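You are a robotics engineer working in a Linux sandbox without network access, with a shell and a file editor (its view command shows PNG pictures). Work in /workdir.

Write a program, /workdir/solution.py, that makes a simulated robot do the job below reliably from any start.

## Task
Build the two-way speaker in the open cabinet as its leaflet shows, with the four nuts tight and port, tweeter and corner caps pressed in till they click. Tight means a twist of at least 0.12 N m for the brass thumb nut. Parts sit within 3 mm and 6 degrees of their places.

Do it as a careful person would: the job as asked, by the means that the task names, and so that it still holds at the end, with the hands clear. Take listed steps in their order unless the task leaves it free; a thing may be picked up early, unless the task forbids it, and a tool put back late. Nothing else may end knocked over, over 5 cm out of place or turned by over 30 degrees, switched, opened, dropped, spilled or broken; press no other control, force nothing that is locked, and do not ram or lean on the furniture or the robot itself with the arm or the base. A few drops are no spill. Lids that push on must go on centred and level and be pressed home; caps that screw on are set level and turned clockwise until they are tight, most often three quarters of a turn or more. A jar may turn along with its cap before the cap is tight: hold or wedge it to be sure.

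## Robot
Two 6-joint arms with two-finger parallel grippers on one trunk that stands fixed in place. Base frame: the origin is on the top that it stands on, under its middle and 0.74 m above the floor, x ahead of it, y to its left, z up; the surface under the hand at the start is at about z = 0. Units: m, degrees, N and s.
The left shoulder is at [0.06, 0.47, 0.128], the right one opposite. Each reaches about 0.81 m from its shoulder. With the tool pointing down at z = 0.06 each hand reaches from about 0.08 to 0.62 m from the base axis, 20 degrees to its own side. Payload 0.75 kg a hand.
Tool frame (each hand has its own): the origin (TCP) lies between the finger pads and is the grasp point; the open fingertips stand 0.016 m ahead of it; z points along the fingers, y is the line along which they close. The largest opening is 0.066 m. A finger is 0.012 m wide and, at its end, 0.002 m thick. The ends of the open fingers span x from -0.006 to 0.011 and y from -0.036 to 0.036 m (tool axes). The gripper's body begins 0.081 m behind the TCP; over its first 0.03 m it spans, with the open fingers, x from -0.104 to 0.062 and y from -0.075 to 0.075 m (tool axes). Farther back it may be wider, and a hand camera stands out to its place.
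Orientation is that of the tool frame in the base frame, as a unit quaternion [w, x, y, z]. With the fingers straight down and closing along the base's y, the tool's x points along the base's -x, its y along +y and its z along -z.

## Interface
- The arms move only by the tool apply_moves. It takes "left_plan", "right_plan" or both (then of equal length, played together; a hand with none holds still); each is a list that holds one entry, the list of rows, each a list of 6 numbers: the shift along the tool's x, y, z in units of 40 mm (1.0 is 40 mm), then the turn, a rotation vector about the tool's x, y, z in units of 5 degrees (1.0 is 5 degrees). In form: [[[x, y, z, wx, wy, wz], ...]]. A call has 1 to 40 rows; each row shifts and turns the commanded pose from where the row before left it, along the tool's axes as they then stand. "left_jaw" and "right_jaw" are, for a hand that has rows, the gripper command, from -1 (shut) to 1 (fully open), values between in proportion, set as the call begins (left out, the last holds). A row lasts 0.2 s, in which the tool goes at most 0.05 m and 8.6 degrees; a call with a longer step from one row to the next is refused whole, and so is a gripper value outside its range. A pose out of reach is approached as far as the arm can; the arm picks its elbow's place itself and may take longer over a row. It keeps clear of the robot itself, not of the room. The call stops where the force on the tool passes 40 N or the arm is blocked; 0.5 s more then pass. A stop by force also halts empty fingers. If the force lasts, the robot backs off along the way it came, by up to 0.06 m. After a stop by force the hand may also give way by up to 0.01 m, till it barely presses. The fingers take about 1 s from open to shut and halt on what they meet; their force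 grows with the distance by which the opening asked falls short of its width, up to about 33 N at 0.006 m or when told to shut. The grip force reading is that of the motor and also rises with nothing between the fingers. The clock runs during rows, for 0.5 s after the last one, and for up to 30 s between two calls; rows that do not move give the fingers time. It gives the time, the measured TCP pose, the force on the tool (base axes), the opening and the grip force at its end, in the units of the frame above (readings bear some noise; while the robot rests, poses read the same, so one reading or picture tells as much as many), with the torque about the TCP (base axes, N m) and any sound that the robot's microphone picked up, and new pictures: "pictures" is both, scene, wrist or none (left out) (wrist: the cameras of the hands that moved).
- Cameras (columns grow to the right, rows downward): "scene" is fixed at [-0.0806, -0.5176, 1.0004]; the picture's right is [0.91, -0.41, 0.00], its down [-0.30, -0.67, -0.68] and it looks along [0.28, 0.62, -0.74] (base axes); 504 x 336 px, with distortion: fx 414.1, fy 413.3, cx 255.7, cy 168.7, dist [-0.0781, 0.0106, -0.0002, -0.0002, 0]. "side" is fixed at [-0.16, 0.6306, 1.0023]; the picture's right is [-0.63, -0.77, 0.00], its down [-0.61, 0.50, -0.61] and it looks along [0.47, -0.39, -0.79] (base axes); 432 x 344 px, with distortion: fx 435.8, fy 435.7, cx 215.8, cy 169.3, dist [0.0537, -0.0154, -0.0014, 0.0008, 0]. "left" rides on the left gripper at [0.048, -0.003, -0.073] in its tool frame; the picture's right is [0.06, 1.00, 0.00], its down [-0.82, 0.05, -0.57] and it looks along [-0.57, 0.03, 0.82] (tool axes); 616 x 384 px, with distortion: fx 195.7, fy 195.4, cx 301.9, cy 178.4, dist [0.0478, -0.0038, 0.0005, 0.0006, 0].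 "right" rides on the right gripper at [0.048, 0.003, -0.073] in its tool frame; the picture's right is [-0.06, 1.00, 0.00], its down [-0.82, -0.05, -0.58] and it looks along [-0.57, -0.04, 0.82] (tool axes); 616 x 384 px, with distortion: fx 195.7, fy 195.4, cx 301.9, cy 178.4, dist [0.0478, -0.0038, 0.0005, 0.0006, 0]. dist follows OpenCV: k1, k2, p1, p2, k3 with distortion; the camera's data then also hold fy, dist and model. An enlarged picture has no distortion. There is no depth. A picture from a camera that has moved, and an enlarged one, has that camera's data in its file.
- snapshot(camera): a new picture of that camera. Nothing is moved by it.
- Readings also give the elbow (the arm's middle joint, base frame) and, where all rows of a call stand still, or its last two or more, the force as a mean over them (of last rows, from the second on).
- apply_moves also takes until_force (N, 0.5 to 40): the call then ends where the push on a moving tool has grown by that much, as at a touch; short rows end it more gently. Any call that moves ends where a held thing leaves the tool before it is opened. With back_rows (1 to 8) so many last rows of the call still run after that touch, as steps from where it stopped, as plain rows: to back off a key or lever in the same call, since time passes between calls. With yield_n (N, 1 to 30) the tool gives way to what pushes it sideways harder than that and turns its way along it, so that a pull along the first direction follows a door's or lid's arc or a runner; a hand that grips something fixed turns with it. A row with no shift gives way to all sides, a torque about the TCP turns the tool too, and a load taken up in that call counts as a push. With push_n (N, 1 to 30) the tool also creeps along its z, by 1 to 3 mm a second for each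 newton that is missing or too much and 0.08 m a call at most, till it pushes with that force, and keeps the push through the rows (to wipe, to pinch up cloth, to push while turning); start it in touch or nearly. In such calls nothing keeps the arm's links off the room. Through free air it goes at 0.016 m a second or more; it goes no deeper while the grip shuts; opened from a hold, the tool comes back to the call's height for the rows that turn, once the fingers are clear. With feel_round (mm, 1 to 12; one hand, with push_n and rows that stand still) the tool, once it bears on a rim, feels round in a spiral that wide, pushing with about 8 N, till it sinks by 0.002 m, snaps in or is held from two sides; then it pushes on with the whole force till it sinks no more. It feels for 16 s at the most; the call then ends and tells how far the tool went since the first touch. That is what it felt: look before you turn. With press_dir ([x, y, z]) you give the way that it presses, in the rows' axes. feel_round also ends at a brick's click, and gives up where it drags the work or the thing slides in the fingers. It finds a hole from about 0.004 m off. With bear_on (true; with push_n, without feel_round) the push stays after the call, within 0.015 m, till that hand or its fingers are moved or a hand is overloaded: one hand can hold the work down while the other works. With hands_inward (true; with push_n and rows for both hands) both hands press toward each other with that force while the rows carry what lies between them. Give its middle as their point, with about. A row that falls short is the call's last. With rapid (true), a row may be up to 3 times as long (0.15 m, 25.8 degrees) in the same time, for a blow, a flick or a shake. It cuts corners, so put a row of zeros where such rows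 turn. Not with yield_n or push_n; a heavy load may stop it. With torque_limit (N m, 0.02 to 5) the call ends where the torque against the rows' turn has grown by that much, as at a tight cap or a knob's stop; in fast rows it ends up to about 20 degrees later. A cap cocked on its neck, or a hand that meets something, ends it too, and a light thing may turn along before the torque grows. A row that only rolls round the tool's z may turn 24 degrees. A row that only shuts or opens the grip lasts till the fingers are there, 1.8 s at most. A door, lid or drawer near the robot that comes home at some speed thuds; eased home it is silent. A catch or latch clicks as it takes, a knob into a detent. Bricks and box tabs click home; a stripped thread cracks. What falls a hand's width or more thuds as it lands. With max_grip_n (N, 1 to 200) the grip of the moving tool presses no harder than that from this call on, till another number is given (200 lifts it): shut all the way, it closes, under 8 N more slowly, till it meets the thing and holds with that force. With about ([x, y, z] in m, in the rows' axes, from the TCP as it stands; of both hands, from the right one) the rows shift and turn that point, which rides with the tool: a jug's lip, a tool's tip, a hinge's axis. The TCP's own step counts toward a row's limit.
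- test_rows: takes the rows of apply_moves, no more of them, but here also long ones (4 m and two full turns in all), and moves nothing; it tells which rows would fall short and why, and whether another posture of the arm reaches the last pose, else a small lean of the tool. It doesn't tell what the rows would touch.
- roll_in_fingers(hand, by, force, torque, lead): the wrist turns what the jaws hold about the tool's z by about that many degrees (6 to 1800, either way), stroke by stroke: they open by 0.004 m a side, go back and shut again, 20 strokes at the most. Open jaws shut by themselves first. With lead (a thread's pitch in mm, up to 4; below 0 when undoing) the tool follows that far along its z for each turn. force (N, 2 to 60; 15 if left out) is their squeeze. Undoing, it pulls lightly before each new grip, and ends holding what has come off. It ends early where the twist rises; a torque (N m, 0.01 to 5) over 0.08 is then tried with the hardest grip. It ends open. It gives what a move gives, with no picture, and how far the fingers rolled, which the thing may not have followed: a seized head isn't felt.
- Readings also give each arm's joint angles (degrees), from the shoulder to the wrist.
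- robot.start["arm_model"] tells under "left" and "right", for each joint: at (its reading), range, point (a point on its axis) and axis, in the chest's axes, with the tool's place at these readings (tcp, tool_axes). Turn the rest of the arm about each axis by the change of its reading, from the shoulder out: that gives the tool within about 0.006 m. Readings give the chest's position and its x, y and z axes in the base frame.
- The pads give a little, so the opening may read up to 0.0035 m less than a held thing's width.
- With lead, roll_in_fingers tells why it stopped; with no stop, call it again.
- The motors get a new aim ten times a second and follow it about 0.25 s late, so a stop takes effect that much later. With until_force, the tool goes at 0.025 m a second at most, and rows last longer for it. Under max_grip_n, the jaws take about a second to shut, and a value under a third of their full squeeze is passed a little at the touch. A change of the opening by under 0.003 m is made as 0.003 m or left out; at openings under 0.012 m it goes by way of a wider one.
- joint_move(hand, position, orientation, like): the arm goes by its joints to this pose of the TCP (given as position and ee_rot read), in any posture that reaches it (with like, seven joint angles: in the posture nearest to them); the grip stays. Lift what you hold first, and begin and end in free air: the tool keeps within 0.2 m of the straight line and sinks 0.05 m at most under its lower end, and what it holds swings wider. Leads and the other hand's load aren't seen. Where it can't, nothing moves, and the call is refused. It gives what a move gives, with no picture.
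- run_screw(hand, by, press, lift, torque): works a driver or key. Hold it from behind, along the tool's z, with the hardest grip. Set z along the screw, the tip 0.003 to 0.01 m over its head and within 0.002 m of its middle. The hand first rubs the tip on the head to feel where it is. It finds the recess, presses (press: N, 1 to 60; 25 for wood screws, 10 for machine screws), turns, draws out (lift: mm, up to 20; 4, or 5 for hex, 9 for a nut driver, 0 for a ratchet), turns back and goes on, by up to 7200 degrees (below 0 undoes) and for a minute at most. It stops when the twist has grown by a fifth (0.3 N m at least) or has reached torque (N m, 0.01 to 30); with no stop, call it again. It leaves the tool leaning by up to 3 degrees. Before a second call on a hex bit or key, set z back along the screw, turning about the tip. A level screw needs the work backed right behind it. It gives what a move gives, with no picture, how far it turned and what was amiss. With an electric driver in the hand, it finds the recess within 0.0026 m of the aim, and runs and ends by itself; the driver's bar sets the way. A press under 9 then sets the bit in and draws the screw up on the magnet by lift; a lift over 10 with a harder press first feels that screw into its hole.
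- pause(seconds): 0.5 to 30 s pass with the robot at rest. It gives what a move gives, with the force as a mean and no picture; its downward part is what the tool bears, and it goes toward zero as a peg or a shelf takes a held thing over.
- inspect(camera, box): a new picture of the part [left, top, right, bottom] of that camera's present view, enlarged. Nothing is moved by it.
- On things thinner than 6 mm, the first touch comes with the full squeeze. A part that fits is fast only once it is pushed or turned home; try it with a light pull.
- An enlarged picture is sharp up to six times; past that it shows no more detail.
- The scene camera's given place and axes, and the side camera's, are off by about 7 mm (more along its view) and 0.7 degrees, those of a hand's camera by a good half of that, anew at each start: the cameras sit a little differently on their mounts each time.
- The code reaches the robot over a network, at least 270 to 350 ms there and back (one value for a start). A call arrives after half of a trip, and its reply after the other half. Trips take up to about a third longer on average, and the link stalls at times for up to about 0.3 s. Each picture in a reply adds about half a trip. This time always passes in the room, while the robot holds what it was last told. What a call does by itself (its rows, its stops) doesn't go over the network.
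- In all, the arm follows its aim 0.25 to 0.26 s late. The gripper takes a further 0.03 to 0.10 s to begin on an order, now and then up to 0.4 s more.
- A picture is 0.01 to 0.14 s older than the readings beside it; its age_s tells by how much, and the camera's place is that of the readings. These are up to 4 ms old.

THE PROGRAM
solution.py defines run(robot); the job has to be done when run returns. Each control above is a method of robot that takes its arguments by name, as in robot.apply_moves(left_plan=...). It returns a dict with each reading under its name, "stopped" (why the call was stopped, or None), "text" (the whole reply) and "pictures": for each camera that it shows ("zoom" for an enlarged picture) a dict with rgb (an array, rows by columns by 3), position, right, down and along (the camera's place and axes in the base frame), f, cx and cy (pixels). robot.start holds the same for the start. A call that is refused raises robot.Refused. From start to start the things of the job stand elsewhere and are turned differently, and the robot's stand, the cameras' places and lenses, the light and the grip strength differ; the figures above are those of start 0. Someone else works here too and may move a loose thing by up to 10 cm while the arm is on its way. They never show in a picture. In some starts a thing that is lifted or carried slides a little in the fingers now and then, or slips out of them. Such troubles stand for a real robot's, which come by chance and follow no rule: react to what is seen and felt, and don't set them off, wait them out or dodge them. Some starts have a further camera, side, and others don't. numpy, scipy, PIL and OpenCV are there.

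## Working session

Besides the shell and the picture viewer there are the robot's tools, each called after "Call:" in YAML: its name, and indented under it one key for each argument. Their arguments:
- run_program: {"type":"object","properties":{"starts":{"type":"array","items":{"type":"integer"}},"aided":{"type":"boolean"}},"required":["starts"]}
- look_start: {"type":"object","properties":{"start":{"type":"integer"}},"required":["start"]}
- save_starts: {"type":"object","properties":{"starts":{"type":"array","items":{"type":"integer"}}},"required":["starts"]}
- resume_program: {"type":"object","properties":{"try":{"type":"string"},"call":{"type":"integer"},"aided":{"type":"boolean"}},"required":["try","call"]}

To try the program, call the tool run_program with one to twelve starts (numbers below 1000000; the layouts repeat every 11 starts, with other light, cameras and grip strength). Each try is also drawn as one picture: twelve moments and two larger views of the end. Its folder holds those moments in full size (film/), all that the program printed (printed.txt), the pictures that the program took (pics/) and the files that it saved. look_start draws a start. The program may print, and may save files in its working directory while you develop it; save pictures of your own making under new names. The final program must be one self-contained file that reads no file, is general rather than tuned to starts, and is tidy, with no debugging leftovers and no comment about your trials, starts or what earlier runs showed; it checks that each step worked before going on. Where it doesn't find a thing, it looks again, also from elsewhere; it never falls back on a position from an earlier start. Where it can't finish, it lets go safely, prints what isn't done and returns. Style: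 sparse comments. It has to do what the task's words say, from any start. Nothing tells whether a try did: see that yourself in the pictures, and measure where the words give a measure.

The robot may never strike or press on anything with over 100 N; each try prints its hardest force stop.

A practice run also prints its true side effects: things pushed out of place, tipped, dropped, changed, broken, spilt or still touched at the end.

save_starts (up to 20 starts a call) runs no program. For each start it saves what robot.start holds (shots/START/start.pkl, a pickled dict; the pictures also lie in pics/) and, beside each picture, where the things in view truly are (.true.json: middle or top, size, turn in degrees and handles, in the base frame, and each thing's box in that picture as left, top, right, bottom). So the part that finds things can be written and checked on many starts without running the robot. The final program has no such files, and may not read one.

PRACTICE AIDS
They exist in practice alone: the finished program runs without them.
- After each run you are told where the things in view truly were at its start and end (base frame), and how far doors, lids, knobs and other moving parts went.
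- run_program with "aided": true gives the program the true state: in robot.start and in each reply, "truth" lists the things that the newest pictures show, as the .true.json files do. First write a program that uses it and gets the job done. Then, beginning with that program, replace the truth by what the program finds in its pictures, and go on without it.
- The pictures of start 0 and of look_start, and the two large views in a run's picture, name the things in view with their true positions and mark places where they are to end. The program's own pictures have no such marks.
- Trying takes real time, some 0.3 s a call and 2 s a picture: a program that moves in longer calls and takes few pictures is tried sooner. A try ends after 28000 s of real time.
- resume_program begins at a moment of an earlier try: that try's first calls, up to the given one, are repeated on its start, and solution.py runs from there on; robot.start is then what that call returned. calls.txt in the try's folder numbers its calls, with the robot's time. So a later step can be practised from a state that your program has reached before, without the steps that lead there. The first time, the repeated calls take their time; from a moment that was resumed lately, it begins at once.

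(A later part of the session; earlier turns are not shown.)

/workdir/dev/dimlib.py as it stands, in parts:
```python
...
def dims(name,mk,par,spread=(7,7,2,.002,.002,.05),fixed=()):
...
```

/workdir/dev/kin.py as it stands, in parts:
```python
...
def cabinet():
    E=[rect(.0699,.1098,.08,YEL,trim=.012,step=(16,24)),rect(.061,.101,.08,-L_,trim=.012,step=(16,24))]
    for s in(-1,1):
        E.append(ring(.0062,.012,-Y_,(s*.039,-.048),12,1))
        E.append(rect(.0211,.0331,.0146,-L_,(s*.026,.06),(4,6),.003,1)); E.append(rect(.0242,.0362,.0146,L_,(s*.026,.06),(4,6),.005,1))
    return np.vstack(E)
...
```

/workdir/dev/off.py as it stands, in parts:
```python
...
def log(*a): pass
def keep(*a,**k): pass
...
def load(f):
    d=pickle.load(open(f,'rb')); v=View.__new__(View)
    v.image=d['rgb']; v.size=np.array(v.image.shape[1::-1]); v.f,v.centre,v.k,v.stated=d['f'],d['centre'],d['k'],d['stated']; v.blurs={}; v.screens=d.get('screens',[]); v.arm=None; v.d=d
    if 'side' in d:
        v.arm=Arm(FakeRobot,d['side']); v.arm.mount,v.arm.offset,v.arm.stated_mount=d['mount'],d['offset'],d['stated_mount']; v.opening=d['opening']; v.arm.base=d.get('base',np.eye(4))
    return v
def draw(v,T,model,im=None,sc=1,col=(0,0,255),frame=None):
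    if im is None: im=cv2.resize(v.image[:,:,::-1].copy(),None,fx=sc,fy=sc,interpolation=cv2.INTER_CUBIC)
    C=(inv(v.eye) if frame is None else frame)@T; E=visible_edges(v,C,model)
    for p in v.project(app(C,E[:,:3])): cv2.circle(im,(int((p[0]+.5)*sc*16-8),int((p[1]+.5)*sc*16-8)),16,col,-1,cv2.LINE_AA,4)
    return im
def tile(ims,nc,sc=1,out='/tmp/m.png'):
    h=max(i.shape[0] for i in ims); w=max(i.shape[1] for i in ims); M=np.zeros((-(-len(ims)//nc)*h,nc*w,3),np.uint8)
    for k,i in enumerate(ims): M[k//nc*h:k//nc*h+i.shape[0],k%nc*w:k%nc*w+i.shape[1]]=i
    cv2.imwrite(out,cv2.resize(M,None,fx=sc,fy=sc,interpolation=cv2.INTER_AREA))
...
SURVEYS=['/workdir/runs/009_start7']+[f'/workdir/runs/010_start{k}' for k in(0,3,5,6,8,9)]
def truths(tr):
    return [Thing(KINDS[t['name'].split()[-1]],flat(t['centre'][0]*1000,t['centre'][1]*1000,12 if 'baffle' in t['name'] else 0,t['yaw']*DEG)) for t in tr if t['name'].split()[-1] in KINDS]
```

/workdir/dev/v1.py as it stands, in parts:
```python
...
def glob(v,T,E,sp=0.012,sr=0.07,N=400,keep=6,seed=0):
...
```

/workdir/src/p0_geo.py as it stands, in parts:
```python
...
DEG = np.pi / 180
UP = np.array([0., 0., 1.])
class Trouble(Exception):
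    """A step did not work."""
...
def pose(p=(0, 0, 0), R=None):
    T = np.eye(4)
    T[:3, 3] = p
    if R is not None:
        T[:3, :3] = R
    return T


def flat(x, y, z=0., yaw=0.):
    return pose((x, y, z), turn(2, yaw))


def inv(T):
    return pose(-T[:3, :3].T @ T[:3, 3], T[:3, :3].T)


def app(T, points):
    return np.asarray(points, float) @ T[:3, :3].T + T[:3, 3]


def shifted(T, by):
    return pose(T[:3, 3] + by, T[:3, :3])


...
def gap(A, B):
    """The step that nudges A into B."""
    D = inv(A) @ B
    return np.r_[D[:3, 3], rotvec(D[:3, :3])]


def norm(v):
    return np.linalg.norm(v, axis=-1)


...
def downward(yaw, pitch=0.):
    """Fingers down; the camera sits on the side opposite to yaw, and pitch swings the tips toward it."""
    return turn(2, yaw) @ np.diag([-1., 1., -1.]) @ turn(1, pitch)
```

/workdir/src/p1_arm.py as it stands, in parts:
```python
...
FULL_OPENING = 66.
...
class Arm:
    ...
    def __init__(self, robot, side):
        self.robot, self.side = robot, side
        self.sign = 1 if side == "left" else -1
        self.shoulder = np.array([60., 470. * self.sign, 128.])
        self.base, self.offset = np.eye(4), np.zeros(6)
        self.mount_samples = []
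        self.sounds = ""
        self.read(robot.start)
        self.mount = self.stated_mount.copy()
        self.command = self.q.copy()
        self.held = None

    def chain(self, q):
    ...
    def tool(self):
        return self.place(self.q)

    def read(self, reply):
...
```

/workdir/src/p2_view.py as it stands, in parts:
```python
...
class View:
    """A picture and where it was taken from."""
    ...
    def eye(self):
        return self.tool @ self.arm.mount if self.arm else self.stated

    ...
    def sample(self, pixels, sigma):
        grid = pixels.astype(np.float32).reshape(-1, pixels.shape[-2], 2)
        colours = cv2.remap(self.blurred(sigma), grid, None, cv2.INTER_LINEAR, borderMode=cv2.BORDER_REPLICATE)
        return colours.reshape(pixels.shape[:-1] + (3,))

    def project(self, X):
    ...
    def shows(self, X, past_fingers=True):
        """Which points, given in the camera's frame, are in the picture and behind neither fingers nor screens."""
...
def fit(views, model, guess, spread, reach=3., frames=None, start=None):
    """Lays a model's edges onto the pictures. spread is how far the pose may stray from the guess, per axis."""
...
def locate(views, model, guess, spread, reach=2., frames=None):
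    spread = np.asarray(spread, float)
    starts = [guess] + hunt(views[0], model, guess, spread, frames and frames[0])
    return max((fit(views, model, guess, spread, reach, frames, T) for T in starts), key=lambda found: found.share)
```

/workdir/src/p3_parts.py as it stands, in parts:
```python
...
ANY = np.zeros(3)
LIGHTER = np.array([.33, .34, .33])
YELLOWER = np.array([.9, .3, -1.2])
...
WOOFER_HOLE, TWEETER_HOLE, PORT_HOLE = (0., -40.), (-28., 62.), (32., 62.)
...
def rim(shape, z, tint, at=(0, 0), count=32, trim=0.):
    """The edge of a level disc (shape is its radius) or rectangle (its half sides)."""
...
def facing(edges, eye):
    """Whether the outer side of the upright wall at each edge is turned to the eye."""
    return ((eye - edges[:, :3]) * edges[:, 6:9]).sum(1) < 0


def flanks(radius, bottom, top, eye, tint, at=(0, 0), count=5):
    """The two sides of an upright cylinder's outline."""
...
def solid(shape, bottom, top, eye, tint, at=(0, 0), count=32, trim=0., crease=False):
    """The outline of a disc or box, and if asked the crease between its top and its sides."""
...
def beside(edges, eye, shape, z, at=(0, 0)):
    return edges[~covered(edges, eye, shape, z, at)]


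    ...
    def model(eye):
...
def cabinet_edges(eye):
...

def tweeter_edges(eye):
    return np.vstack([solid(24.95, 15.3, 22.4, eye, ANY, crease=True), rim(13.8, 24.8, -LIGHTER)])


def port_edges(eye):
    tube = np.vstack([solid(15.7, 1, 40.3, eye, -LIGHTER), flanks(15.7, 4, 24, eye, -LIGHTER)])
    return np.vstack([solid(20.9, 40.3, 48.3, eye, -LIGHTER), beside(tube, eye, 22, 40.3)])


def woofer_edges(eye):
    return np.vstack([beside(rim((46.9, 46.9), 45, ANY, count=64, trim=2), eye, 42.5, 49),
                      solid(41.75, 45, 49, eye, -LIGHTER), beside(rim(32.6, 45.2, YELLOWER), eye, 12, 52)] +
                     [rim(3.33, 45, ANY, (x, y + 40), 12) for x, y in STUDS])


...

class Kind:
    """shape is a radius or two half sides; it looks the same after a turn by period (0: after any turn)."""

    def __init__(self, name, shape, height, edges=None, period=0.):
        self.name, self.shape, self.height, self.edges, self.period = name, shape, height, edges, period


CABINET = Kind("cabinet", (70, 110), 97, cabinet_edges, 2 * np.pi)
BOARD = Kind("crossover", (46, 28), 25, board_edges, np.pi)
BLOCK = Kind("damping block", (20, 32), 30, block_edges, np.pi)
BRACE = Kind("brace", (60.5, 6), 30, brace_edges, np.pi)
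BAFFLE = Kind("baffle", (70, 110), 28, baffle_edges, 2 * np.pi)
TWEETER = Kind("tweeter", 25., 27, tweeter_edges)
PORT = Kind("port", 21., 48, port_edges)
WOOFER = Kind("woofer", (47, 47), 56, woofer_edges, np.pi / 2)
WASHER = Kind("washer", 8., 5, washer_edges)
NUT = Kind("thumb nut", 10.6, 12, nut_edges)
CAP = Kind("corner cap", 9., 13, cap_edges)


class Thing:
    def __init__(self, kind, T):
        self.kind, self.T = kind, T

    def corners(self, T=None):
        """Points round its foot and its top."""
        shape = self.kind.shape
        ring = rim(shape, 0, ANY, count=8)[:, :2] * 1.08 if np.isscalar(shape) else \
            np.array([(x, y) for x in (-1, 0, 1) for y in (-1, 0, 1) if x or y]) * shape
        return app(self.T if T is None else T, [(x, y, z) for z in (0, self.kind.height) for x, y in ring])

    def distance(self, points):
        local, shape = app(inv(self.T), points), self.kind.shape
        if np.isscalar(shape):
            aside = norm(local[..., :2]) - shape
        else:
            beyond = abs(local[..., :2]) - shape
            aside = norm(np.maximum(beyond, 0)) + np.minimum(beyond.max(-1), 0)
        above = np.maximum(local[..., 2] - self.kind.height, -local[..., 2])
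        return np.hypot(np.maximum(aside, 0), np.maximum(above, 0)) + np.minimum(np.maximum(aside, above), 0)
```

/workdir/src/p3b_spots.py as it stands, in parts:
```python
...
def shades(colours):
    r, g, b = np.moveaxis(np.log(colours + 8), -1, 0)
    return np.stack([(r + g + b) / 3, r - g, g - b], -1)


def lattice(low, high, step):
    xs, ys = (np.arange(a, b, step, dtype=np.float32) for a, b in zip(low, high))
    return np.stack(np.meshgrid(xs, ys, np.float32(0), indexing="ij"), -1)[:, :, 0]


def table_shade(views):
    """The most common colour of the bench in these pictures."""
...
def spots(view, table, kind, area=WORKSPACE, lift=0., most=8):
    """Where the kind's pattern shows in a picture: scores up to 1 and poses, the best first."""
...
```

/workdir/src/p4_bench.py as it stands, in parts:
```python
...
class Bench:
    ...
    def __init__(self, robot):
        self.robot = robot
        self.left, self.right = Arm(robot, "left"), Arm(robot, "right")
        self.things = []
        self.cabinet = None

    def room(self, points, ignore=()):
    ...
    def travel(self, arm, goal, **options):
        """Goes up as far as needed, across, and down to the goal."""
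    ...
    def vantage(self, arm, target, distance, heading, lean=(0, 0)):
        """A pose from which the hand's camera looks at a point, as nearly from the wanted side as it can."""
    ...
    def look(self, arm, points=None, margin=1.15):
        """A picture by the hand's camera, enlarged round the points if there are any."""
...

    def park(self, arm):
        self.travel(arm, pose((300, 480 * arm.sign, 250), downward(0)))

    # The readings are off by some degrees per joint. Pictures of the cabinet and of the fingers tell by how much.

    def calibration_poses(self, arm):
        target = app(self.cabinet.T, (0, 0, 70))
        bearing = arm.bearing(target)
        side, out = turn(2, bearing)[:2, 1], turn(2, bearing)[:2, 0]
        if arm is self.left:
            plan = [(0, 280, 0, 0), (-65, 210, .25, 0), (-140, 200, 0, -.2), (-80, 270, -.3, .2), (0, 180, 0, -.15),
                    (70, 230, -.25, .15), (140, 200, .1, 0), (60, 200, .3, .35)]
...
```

View /tmp/m.png

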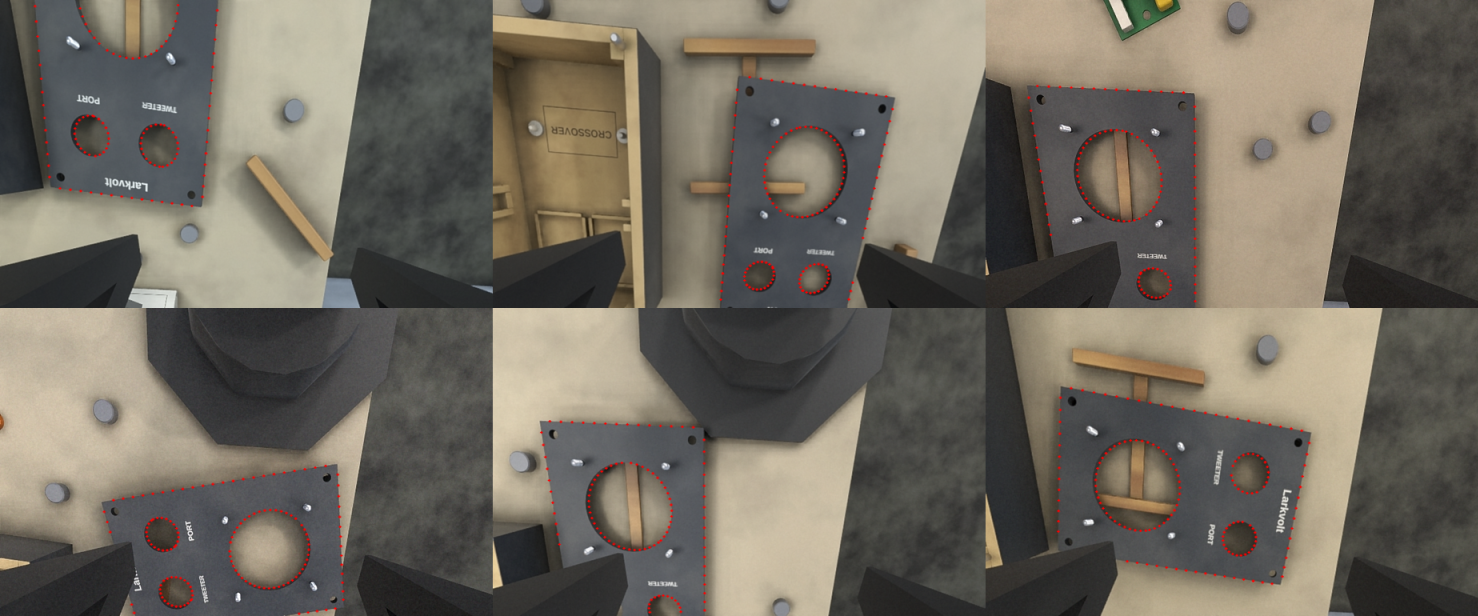

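```bash
cd /workdir && cat > /tmp/a.py <<'E'
exec(open('/workdir/dev/off.py').read())
ims=[]
for nm,kind in(('tweeter',TWEETER),('tube',PORT)):
    V=[load(f) for f in sorted(glob.glob(f'/workdir/runs/010_start0/c_{nm}[0-4].pkl'))]
    T=locate(V,kind.edges,V[0].d['T'],[7,7,1,.002,.002,.001],3).T
    for v in V[:3]:
        f=fit([v],kind.edges,T,[1,1,1,.002,.002,.001],2); print(nm,f.share)
        c=v.project(app(inv(v.eye)@f.T,(0,0,kind.height*.55))).astype(int)
        im=draw(v,f.T,kind.edges,sc=2); im=cv2.getRectSubPix(im,(500,500),(float(2*c[0]),float(2*c[1])))
        ims.append((255*(im/255.)**.7).astype(np.uint8))
tile(ims,3,1)
E
python3 /tmp/a.py
```

```text
tweeter 0.5
tweeter 0.7976190476190477
tweeter 0.8192771084337349
tube 0.578125
tube 0.7619047619047619
tube 0.6666666666666666
```

View /tmp/m.png

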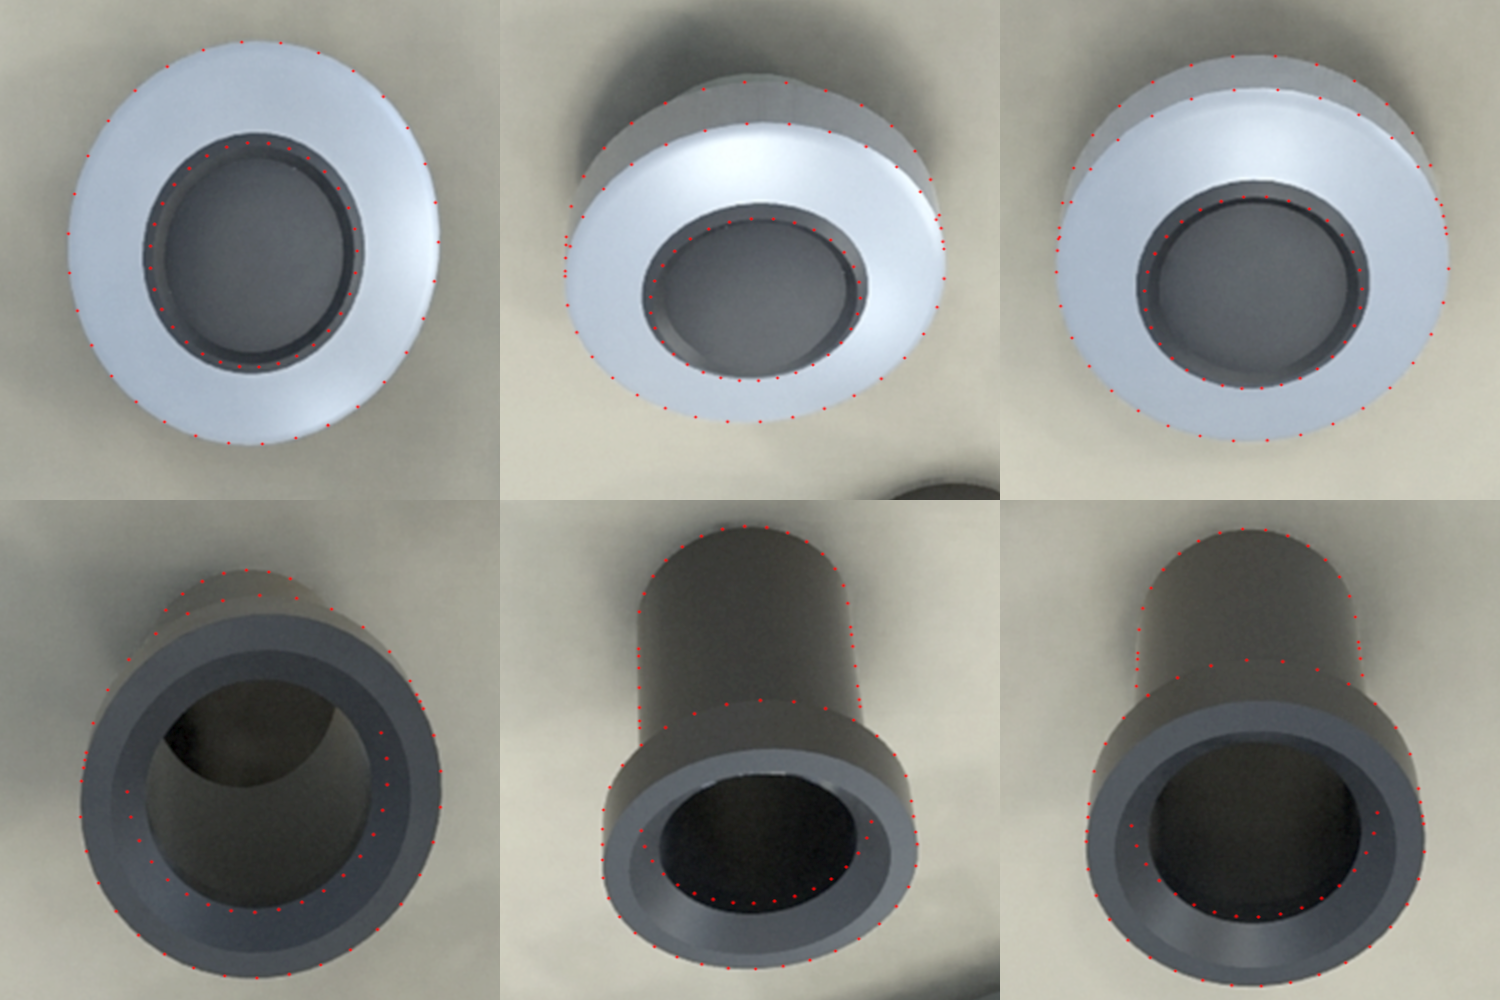

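```bash
cd /workdir && cat > /tmp/a.py <<'E'
exec(open('/workdir/dev/dimlib.py').read())
def tw(eye,r,fb,ft,kr,kz):
    top=rim(r,ft,-YELLOWER); low=rim(r,fb,ANY)
    return np.vstack([top,low[facing(low,eye)],rim(kr,kz,-LIGHTER)])
ims=dims('tweeter',tw,dict(r=25,fb=15.3,ft=22.4,kr=15,kz=23.5))
def po(eye,r,fb,ft,tr,b,mr,mz):
    tube=np.vstack([solid(tr,b,38,eye,-LIGHTER),flanks(tr,4,24,eye,-LIGHTER)]); th=rim(mr,mz,YELLOWER)
    return np.vstack([rim(r,ft,-YELLOWER),beside(tube,eye,22,41),th[~facing(th,eye)]])
ims+=dims('tube',po,dict(r=21,fb=40,ft=48.3,tr=15.6,b=1,mr=13.2,mz=44),fixed=('fb',))
tile(ims,2,1)
E
python3 /tmp/a.py
```

```text
tweeter r=24.95 fb=15.53 ft=22.48 kr=14.85 kz=23.51 z 0.0 [1.0, 0.99, 1.0, 0.97]
tube r=20.93 fb=40.00 ft=49.18 tr=15.70 b=2.06 mr=13.38 mz=45.21 z 0.1 [0.95, 0.95, 0.88, 0.92]
```

```bash
cd /workdir && python3 - <<'E'
s=open('src/p3_parts.py').read()
i=s.index('def tweeter_edges'); j=s.index('def woofer_edges')
s=s[:i]+'''def tweeter_edges(eye):
    lower = rim(24.95, 15.5, ANY)
    return np.vstack([rim(24.95, 22.5, -YELLOWER), lower[facing(lower, eye)], rim(14.85, 23.5, -LIGHTER)])


def port_edges(eye):
    tube = np.vstack([solid(15.7, 2, 38, eye, -LIGHTER), flanks(15.7, 4, 24, eye, -LIGHTER)])
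    throat = rim(13.4, 45.2, YELLOWER)
    return np.vstack([rim(20.93, 49.1, -YELLOWER), beside(tube, eye, 22, 41), throat[~facing(throat, eye)]])


'''+s[j:]
i=s.index('class Kind:'); j=s.index('class Thing:')
s=s[:i]+'''class Kind:
    """shape is a radius or two half sides. It looks the same after a turn by period (0: after any turn).

    The fingertips take it at hold, closing along that frame's y on a part of it that is width wide."""

    def __init__(self, name, shape, height, edges=None, period=0., count=0, hold=None, width=0.):
        self.name, self.shape, self.height, self.edges, self.period = name, shape, height, edges, period
        self.count, self.hold, self.width = count, hold, width

    def turns(self, fine=15 * DEG):
        return np.arange(0, 2 * np.pi - 1e-6, self.period or fine)


CABINET = Kind("cabinet", (70, 110), 97, cabinet_edges, 2 * np.pi)
BAFFLE = Kind("baffle", (70, 110), 28, baffle_edges, 2 * np.pi, 1, flat(-17, 21.9, 1.6, 15.35 * DEG), 48.3)
WOOFER = Kind("woofer", (47, 47), 56, woofer_edges, np.pi / 2, 1, flat(0, 0, 36), 20)
BOARD = Kind("crossover", (46, 28), 25, board_edges, np.pi, 1, flat(0, 0, 16), 34)
BLOCK = Kind("damping block", (20, 32), 30, block_edges, np.pi, 2, flat(0, 0, 22.5, np.pi / 2), 40)
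BRACE = Kind("brace", (60.5, 6), 30, brace_edges, np.pi, 1, flat(0, 0, 19), 12)
TWEETER = Kind("tweeter", 25., 27, tweeter_edges, 0, 1, flat(0, 0, 17), 50)
PORT = Kind("port", 21., 49, port_edges, 0, 1, flat(0, 0, 43), 42)
NUT = Kind("thumb nut", 10.6, 12, nut_edges, 0, 4, flat(0, 0, 5), 21.2)
WASHER = Kind("washer", 8., 5, washer_edges, 0, 4, flat(0, 0, 1.2), 16)
CAP = Kind("corner cap", 9., 13, cap_edges, 0, 4, flat(0, 0, 4.5), 18)
KIT = [BAFFLE, WOOFER, BOARD, BLOCK, BRACE, TWEETER, PORT, NUT, WASHER, CAP]


def moved(model, T):
    """The model of something that stands at T."""
    def placed(eye):
        edges = model(app(inv(T), eye))
        return np.c_[app(T, edges[:, :3]), edges[:, 3:6] @ T[:3, :3].T, edges[:, 6:9] @ T[:3, :3].T, edges[:, 9:]]
    return placed


'''+s[j:]
s=s.replace('''    def __init__(self, kind, T):
        self.kind, self.T = kind, T

    def corners(self, T=None):
        """Points round its foot and its top."""
        shape = self.kind.shape
''','''    def __init__(self, kind, T, view=None):
        self.kind, self.T, self.view = kind, T, view
        self.failed = []

    def corners(self, T=None, margin=0.):
        """Points round its foot and its top."""
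        shape = np.add(self.kind.shape, margin)
''')
open('src/p3_parts.py','w').write(s)
s=open('src/p4_bench.py').read()
s=s.replace('''        self.things = []
        self.cabinet = None
''','''        self.cabinet = Thing(CABINET, np.eye(4))
        self.things = [self.cabinet]
        self.fitted = []
''')
open('src/p4_bench.py','w').write(s)
s=open('src/p1_arm.py').read()
s=s.replace('''        self.held = None
''','''        self.held, self.grip, self.table = None, None, None
''')
open('src/p1_arm.py','w').write(s)
import json
for t in json.load(open('shots/0/pics/000_scene.true.json'))['things']: print(t['name'],t['size'],t['foot_top_z'],end='; ')
E
cat > src/p5_scout.py <<'E'

# ---------------------------------------------------------------- keeping track of the parts

SURVEY = {"right": [(90, -90), (260, -90), (430, -90), (600, -90)],
          "left": [(80, 190), (230, 160), (380, 160), (520, 180), (490, 450), (340, 450), (190, 450)]}


def lying_spread(kind, doubt):
    """How far a part on the bench may be from a guess. The baffle can lie tipped on its rest."""
    if kind is BAFFLE:
        return np.array([doubt, doubt, doubt / 2, .008 * doubt, .008 * doubt, .01 * doubt])
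    return np.array([doubt, doubt, .5, .002, .002, .025 * doubt if kind.period else .001])


class Scout(Bench):
    def loose(self, kind):
        return [thing for thing in self.things if thing.kind is kind]

    def missing(self, kind):
        held = [arm.held for arm in (self.left, self.right) if arm.held]
        return kind.count - sum(thing.kind is kind for thing in self.things + self.fitted + held)

    def find_cabinet(self):
        cameras = [name for name in ("scene", "side") if name in self.robot.start["pictures"]]
        for needed in (.6, .25):
            views = [View(self.robot.snapshot(camera=name)["pictures"][name]) for name in cameras]
            found = [spot for view in views for spot in spots(view, table_shade([view]), CABINET, most=1)]
            score, T = max(found, key=lambda spot: spot[0], default=(0, None))
            if score > needed:
                self.cabinet.T = T
                return
            for arm in (self.left, self.right):
                self.travel(arm, pose((330, 600 * arm.sign, 280), downward(0)))
        raise Trouble("the cabinet was not found")

    def overview(self, arm, target, heading=0., lean=(0, 0)):
        T = self.vantage(arm, np.r_[target[:2], 0], 370, heading, lean)
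        if T is None:
            return []
        self.use(arm)
        self.travel(arm, T, **({} if arm.held else {"opening": FULL_OPENING}))
        view = View(self.robot.inspect(camera=arm.side, box=[162, 0, 442, 175])["pictures"]["zoom"], arm)
        keep('s', view)
        return [view]

    def survey(self, lean=(0, 0)):
        views = []
        for arm in (self.right, self.left):
            own = [view for target in SURVEY[arm.side] for view in self.overview(arm, target, 0, lean)]
            if arm.table is None:
                arm.table = table_shade(own)
            views += own
        self.things = [self.cabinet]
        for kind in KIT:
            self.identify(kind, views)

    def identify(self, kind, views):
        """Adds the missing parts of a kind that these pictures show."""
        wanted = self.missing(kind)
        if wanted <= 0:
            return
        lift = 12 if kind is BAFFLE else 0
        hits = [(score, shifted(T, UP * lift), view) for view in views for score, T in spots(view, view.arm.table, kind)
                if score > (.3 if kind is BAFFLE else .45)]
        places = []
        for score, T, view in sorted(hits, key=lambda hit: -hit[0]):
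            middle = np.r_[T[:2, 3], 15]
            if any(thing.distance(middle) < 1 + (thing.kind.height < 15) * 12 for thing in self.things):
                continue
            place = next((p for p in places if norm(p[0][1][:2, 3] - T[:2, 3]) < np.min(kind.shape) + 8), None)
            if place is None:
                places.append([(score, T, view)])
            else:
                place.append((score, T, view))
        verdicts = []
        for place in places[:wanted + 6]:
            fits = []
            for score, T, view in place[:3]:
                found = locate([view], kind.edges, T, lying_spread(kind, 8 if lift else 3), 4 if lift else 2)
                fits.append((found.share, found.T, view))
                if found.share > .75:
                    break
            share, T, view = max(fits, key=lambda entry: entry[0])
            if share > .5:
                verdicts.append((2 * place[0][0] + share, Thing(kind, T, view)))
            if sum(merit > 2.6 for merit, _ in verdicts) >= wanted:
                break
        verdicts.sort(key=lambda verdict: -verdict[0])
        log('identify', kind.name, [(round(float(m), 2), t.T[:2, 3].round(0)) for m, t in verdicts])
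        self.things += [thing for _, thing in verdicts[:wanted]]

    def search(self, kind, near=None):
        """Looks for a part that is missing: near where it was, then all over the bench."""
        wanted = len(self.loose(kind)) + 1
        if near is not None:
            arm = self.left if near[1] > 40 else self.right
            for lean in ((0, 0), (.35, 0), (-.3, .3), (0, -.4)):
                self.identify(kind, self.overview(arm, near, 0, lean))
                if len(self.loose(kind)) >= wanted:
                    return
        for lean in ((0, 0), (.3, .25)):
            self.survey(lean)
            if self.loose(kind):
                return
        raise Trouble(f"no {kind.name} was found")

    def sight(self, arm, thing, doubt=4.):
        """Takes a close look at a loose part. Says whether it is still there."""
        view = self.look(arm, thing.corners(margin=2 * doubt), 1)
        found = locate([view], thing.kind.edges, thing.T, lying_spread(thing.kind, doubt))
        keep('sight', view, T=found.T, kind=thing.kind.name)
        log('sight', thing.kind.name, found.share, found.count, gap(thing.T, found.T)[:3])
        if found.share > .55:
            thing.T = found.T
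        return found.share > .55

    # The speaker is followed by the edges of the cabinet or, once that is shut, of its front.

    def has(self, kind):
        return any(thing.kind is kind for thing in self.fitted)

    def speaker_edges(self, eye):
        if self.has(BAFFLE):
            front = [thing for thing in self.fitted if thing.kind in (TWEETER, PORT, WOOFER)]
            edges = [rim((70., 110.), 88, -YELLOWER, count=96, trim=4)]
            edges += [rim(radius, 88, YELLOWER, at, count) for kind, radius, at, count in
                      ((WOOFER, 40., WOOFER_HOLE, 48), (TWEETER, 17.5, TWEETER_HOLE, 24), (PORT, 16.4, PORT_HOLE, 24))
                      if not self.has(kind)]
            edges = np.vstack(edges + [moved(thing.kind.edges, thing.T)(eye) for thing in front])
            edges = edges[edges[:, 2] > 87]
            blockers = [thing for thing in self.fitted if thing.kind in (NUT, WASHER, CAP)]
        else:
            edges, blockers = cabinet_edges(eye), self.fitted
        for thing in blockers:
            top = thing.T[2, 3] + (2 if thing.kind is BOARD else thing.kind.height)
            edges = beside(edges, eye, np.add(thing.kind.shape, 3.), top, thing.T[:2, 3])
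        return edges

    def sight_speaker(self, arm, doubt=2.5):
        view = self.look(arm)
        if arm.held:
            view.screens = [arm.held.corners(arm.grip, 1)]
        spread = [doubt, doubt, 1.5, .005, .005, .006 * doubt]
        found = fit([view], self.speaker_edges, self.cabinet.T, spread, doubt)
        if found.share < .7:
            found = locate([view], self.speaker_edges, self.cabinet.T, np.multiply(spread, [3, 3, 1, 1, 1, 3]))
        keep('speaker', view, T=found.T, fitted=[(t.kind.name, t.T) for t in self.fitted])
        log('speaker', found.share, found.count, gap(self.cabinet.T, found.T)[:3], gap(self.cabinet.T, found.T)[3:] / DEG)
        if found.share > .5 and found.count > 30:
            self.cabinet.T = found.T
            return view
        return None

    def find_speaker(self):
        """Looks for the speaker from high up, after it has been shifted."""
        arm = self.left
        for heading, lean in ((0, (0, 0)), (0, (.3, 0)), (-1, (0, -.3))):
            T = self.vantage(arm, app(self.cabinet.T, (0, 0, 80)), 270, heading, lean)
            if T is None:
                continue
            self.use(arm)
            self.travel(arm, T)
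            view = self.look(arm)
            if arm.held:
                view.screens = [arm.held.corners(arm.grip, 1)]
            guesses = [shifted(self.cabinet.T, p) for p in lattice((-90, -90), (91, 91), 45).reshape(-1, 3)]
            found = max((locate([view], self.speaker_edges, T, [18, 18, 1.5, .005, .005, .12], 4) for T in guesses),
                        key=lambda found: found.count)
            log('find speaker', found.share, found.count, gap(self.cabinet.T, found.T)[:3])
            if found.share > .6 and found.count > 40:
                self.cabinet.T = found.T
                return
        raise Trouble("the cabinet was lost from sight")
E
python3 - <<'E'
s=open('/workdir/src/p4_bench.py').read()
s=s.replace('''    def park(self, arm):
        self.travel(arm, pose((300, 480 * arm.sign, 250), downward(0)))
''','''    def park(self, arm):
        rest = pose((300, 480 * arm.sign, 250), downward(0))
        if norm(arm.tool[:3, 3] - rest[:3, 3]) > 30:
            self.travel(arm, rest)

    def use(self, arm):
        """Gets the other arm out of the way."""
        if self.busy not in (arm, None):
            self.park(self.busy)
        self.busy = arm
''').replace('''        self.fitted = []
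''','''        self.fitted = []
        self.busy = None
''')
open('/workdir/src/p4_bench.py','w').write(s)
E
cat > /tmp/a.py <<'E'
exec(open('/workdir/dev/off.py').read())
out={}
for d in SURVEYS:
    V=[load(f'{d}/s{k}.pkl') for k in range(11) if os.path.exists(f'{d}/s{k}.pkl')]; st=pickle.load(open(d+'/state.pkl','rb')); tr=truths(st['truth'])
    tabs={s:table_shade([v for v in V if v.arm.side==s]) for s in('left','right')}
    for v in V: v.arm.table=tabs[v.arm.side]
    B=Scout(FakeRobot); B.cabinet.T=st['cab']; t0=time.time()
    for k in KIT: B.identify(k,V)
    print(d[-6:],round(time.time()-t0),'missing',[k.name for k in KIT if B.missing(k)],'unmatched',[(t.kind.name,t.T[:2,3]) for t in tr if not any(u.kind is t.kind and norm(u.T[:2,3]-t.T[:2,3])<13 for u in B.things)],
      [t.T[:2,3].round() for t in B.things if t.kind in(NUT,CAP)])
    out[d]=[(t.kind.name,t.T) for t in B.things]
pickle.dump(out,open('/workdir/dev/layouts.pkl','wb'))
E
python3 /tmp/a.py
```

```text
open speaker cabinet [0.14, 0.22, 0.097] [0.0, 0.097]; crossover board [0.092, 0.056, 0.025] [0.0, 0.025]; wooden brace [0.121, 0.012, 0.03] [0.0, 0.03]; damping block [0.04, 0.064, 0.03] [0.0, 0.03]; damping block [0.04, 0.064, 0.03] [0.0, 0.03]; speaker baffle [0.14, 0.22, 0.028] [0.0, 0.044]; square woofer [0.094, 0.094, 0.056] [0.0, 0.056]; orange washer [0.016, 0.016, 0.005] [0.0, 0.005]; orange washer [0.016, 0.016, 0.005] [0.0, 0.005]; orange washer [0.016, 0.016, 0.005] [0.0, 0.005]; orange washer [0.016, 0.016, 0.005] [0.0, 0.005]; port tube [0.042, 0.042, 0.048] [0.0, 0.048]; dome tweeter [0.05, 0.05, 0.027] [0.0, 0.027]; brass thumb nut [0.021, 0.021, 0.012] [0.0, 0.012]; grey corner cap [0.018, 0.018, 0.013] [0.0, 0.013]; brass thumb nut [0.021, 0.021, 0.012] [0.0, 0.012]; start7 11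 missing [] unmatched [] [array([ 556., -122.]), array([ 171., -170.]), array([498., -19.]), array([468., 185.]), array([475., 417.]), array([505., 358.]), array([359., 512.]), array([114., 308.])]
start0 11 missing [] unmatched [] [array([273., 111.]), array([466.,  42.]), array([222.,  81.]), array([308.,  -0.]), array([142., 309.]), array([232., 283.]), array([197., 336.]), array([216., 479.])]
start3 11 missing [] unmatched [] [array([530., -89.]), array([435., -56.]), array([228.,  70.]), array([ 140., -127.]), array([323., 483.]), array([226., 452.]), array([298., 533.]), array([151., 170.])]
start5 10 missing ['corner cap'] unmatched [] [array([ 412., -117.]), array([420., -79.]), array([396.,   5.]), array([211., -52.]), array([451., 420.]), array([146., 326.]), array([222., 275.])]
start6 10 missing ['thumb nut'] unmatched [('thumb nut', array([ 306., -103.]))] [array([258., -88.]), array([200., 158.]), array([167.,  95.]), array([460., 311.]), array([195., 253.]), array([326., 509.]), array([444., 380.])]
start8 10 missing [] unmatched [] [array([619., -87.]), array([91., 28.]), array([414., -63.]), array([509., 133.]), array([179., 296.]), array([147., 231.]), array([524., 497.]), array([243., 475.])]
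start9 12 missing [] unmatched [] [array([422.,   8.]), array([440., -94.]), array([145.,  38.]), array([111., -98.]), array([371., 463.]), array([507., 253.]), array([142., 264.]), array([204., 373.])]
```

```bash
cd /workdir && cat > /tmp/a.py <<'E'
exec(open('/workdir/dev/off.py').read())
d='/workdir/runs/010_start6'; V=[load(f'{d}/s{k}.pkl') for k in range(4)]; tab=table_shade(V); ims=[]
for v in V:
    X=app(inv(v.eye),[(306,-103,12)])
    if v.shows(X)[0]:
        c=v.project(X)[0]; ims.append(cv2.resize(cv2.getRectSubPix(v.image[:,:,::-1].copy(),(120,80),(float(c[0]),float(c[1]))),None,fx=4,fy=4,interpolation=cv2.INTER_CUBIC))
        print([(s,T[:2,3]) for s,T in spots(v,tab,NUT,((280,-130),(330,-80)))])
        f=locate([v],nut_edges,flat(306,-103),[5,5,.5,.002,.002,.001]); print(f.share,f.T[:2,3],np.median(shades(v.sample(v.project(app(inv(v.eye)@f.T,rim(7.,12,ANY)[:,:3]))[None],.8))[0],0)-tab)
tile(ims,3)
E
python3 /tmp/a.py
```

```text
[(np.float32(0.40353075), array([ 308.4, -101.6]))]
0.7758620689655172 [ 308.89 -102.86] [ 0.28 -0.04  0.12]
```

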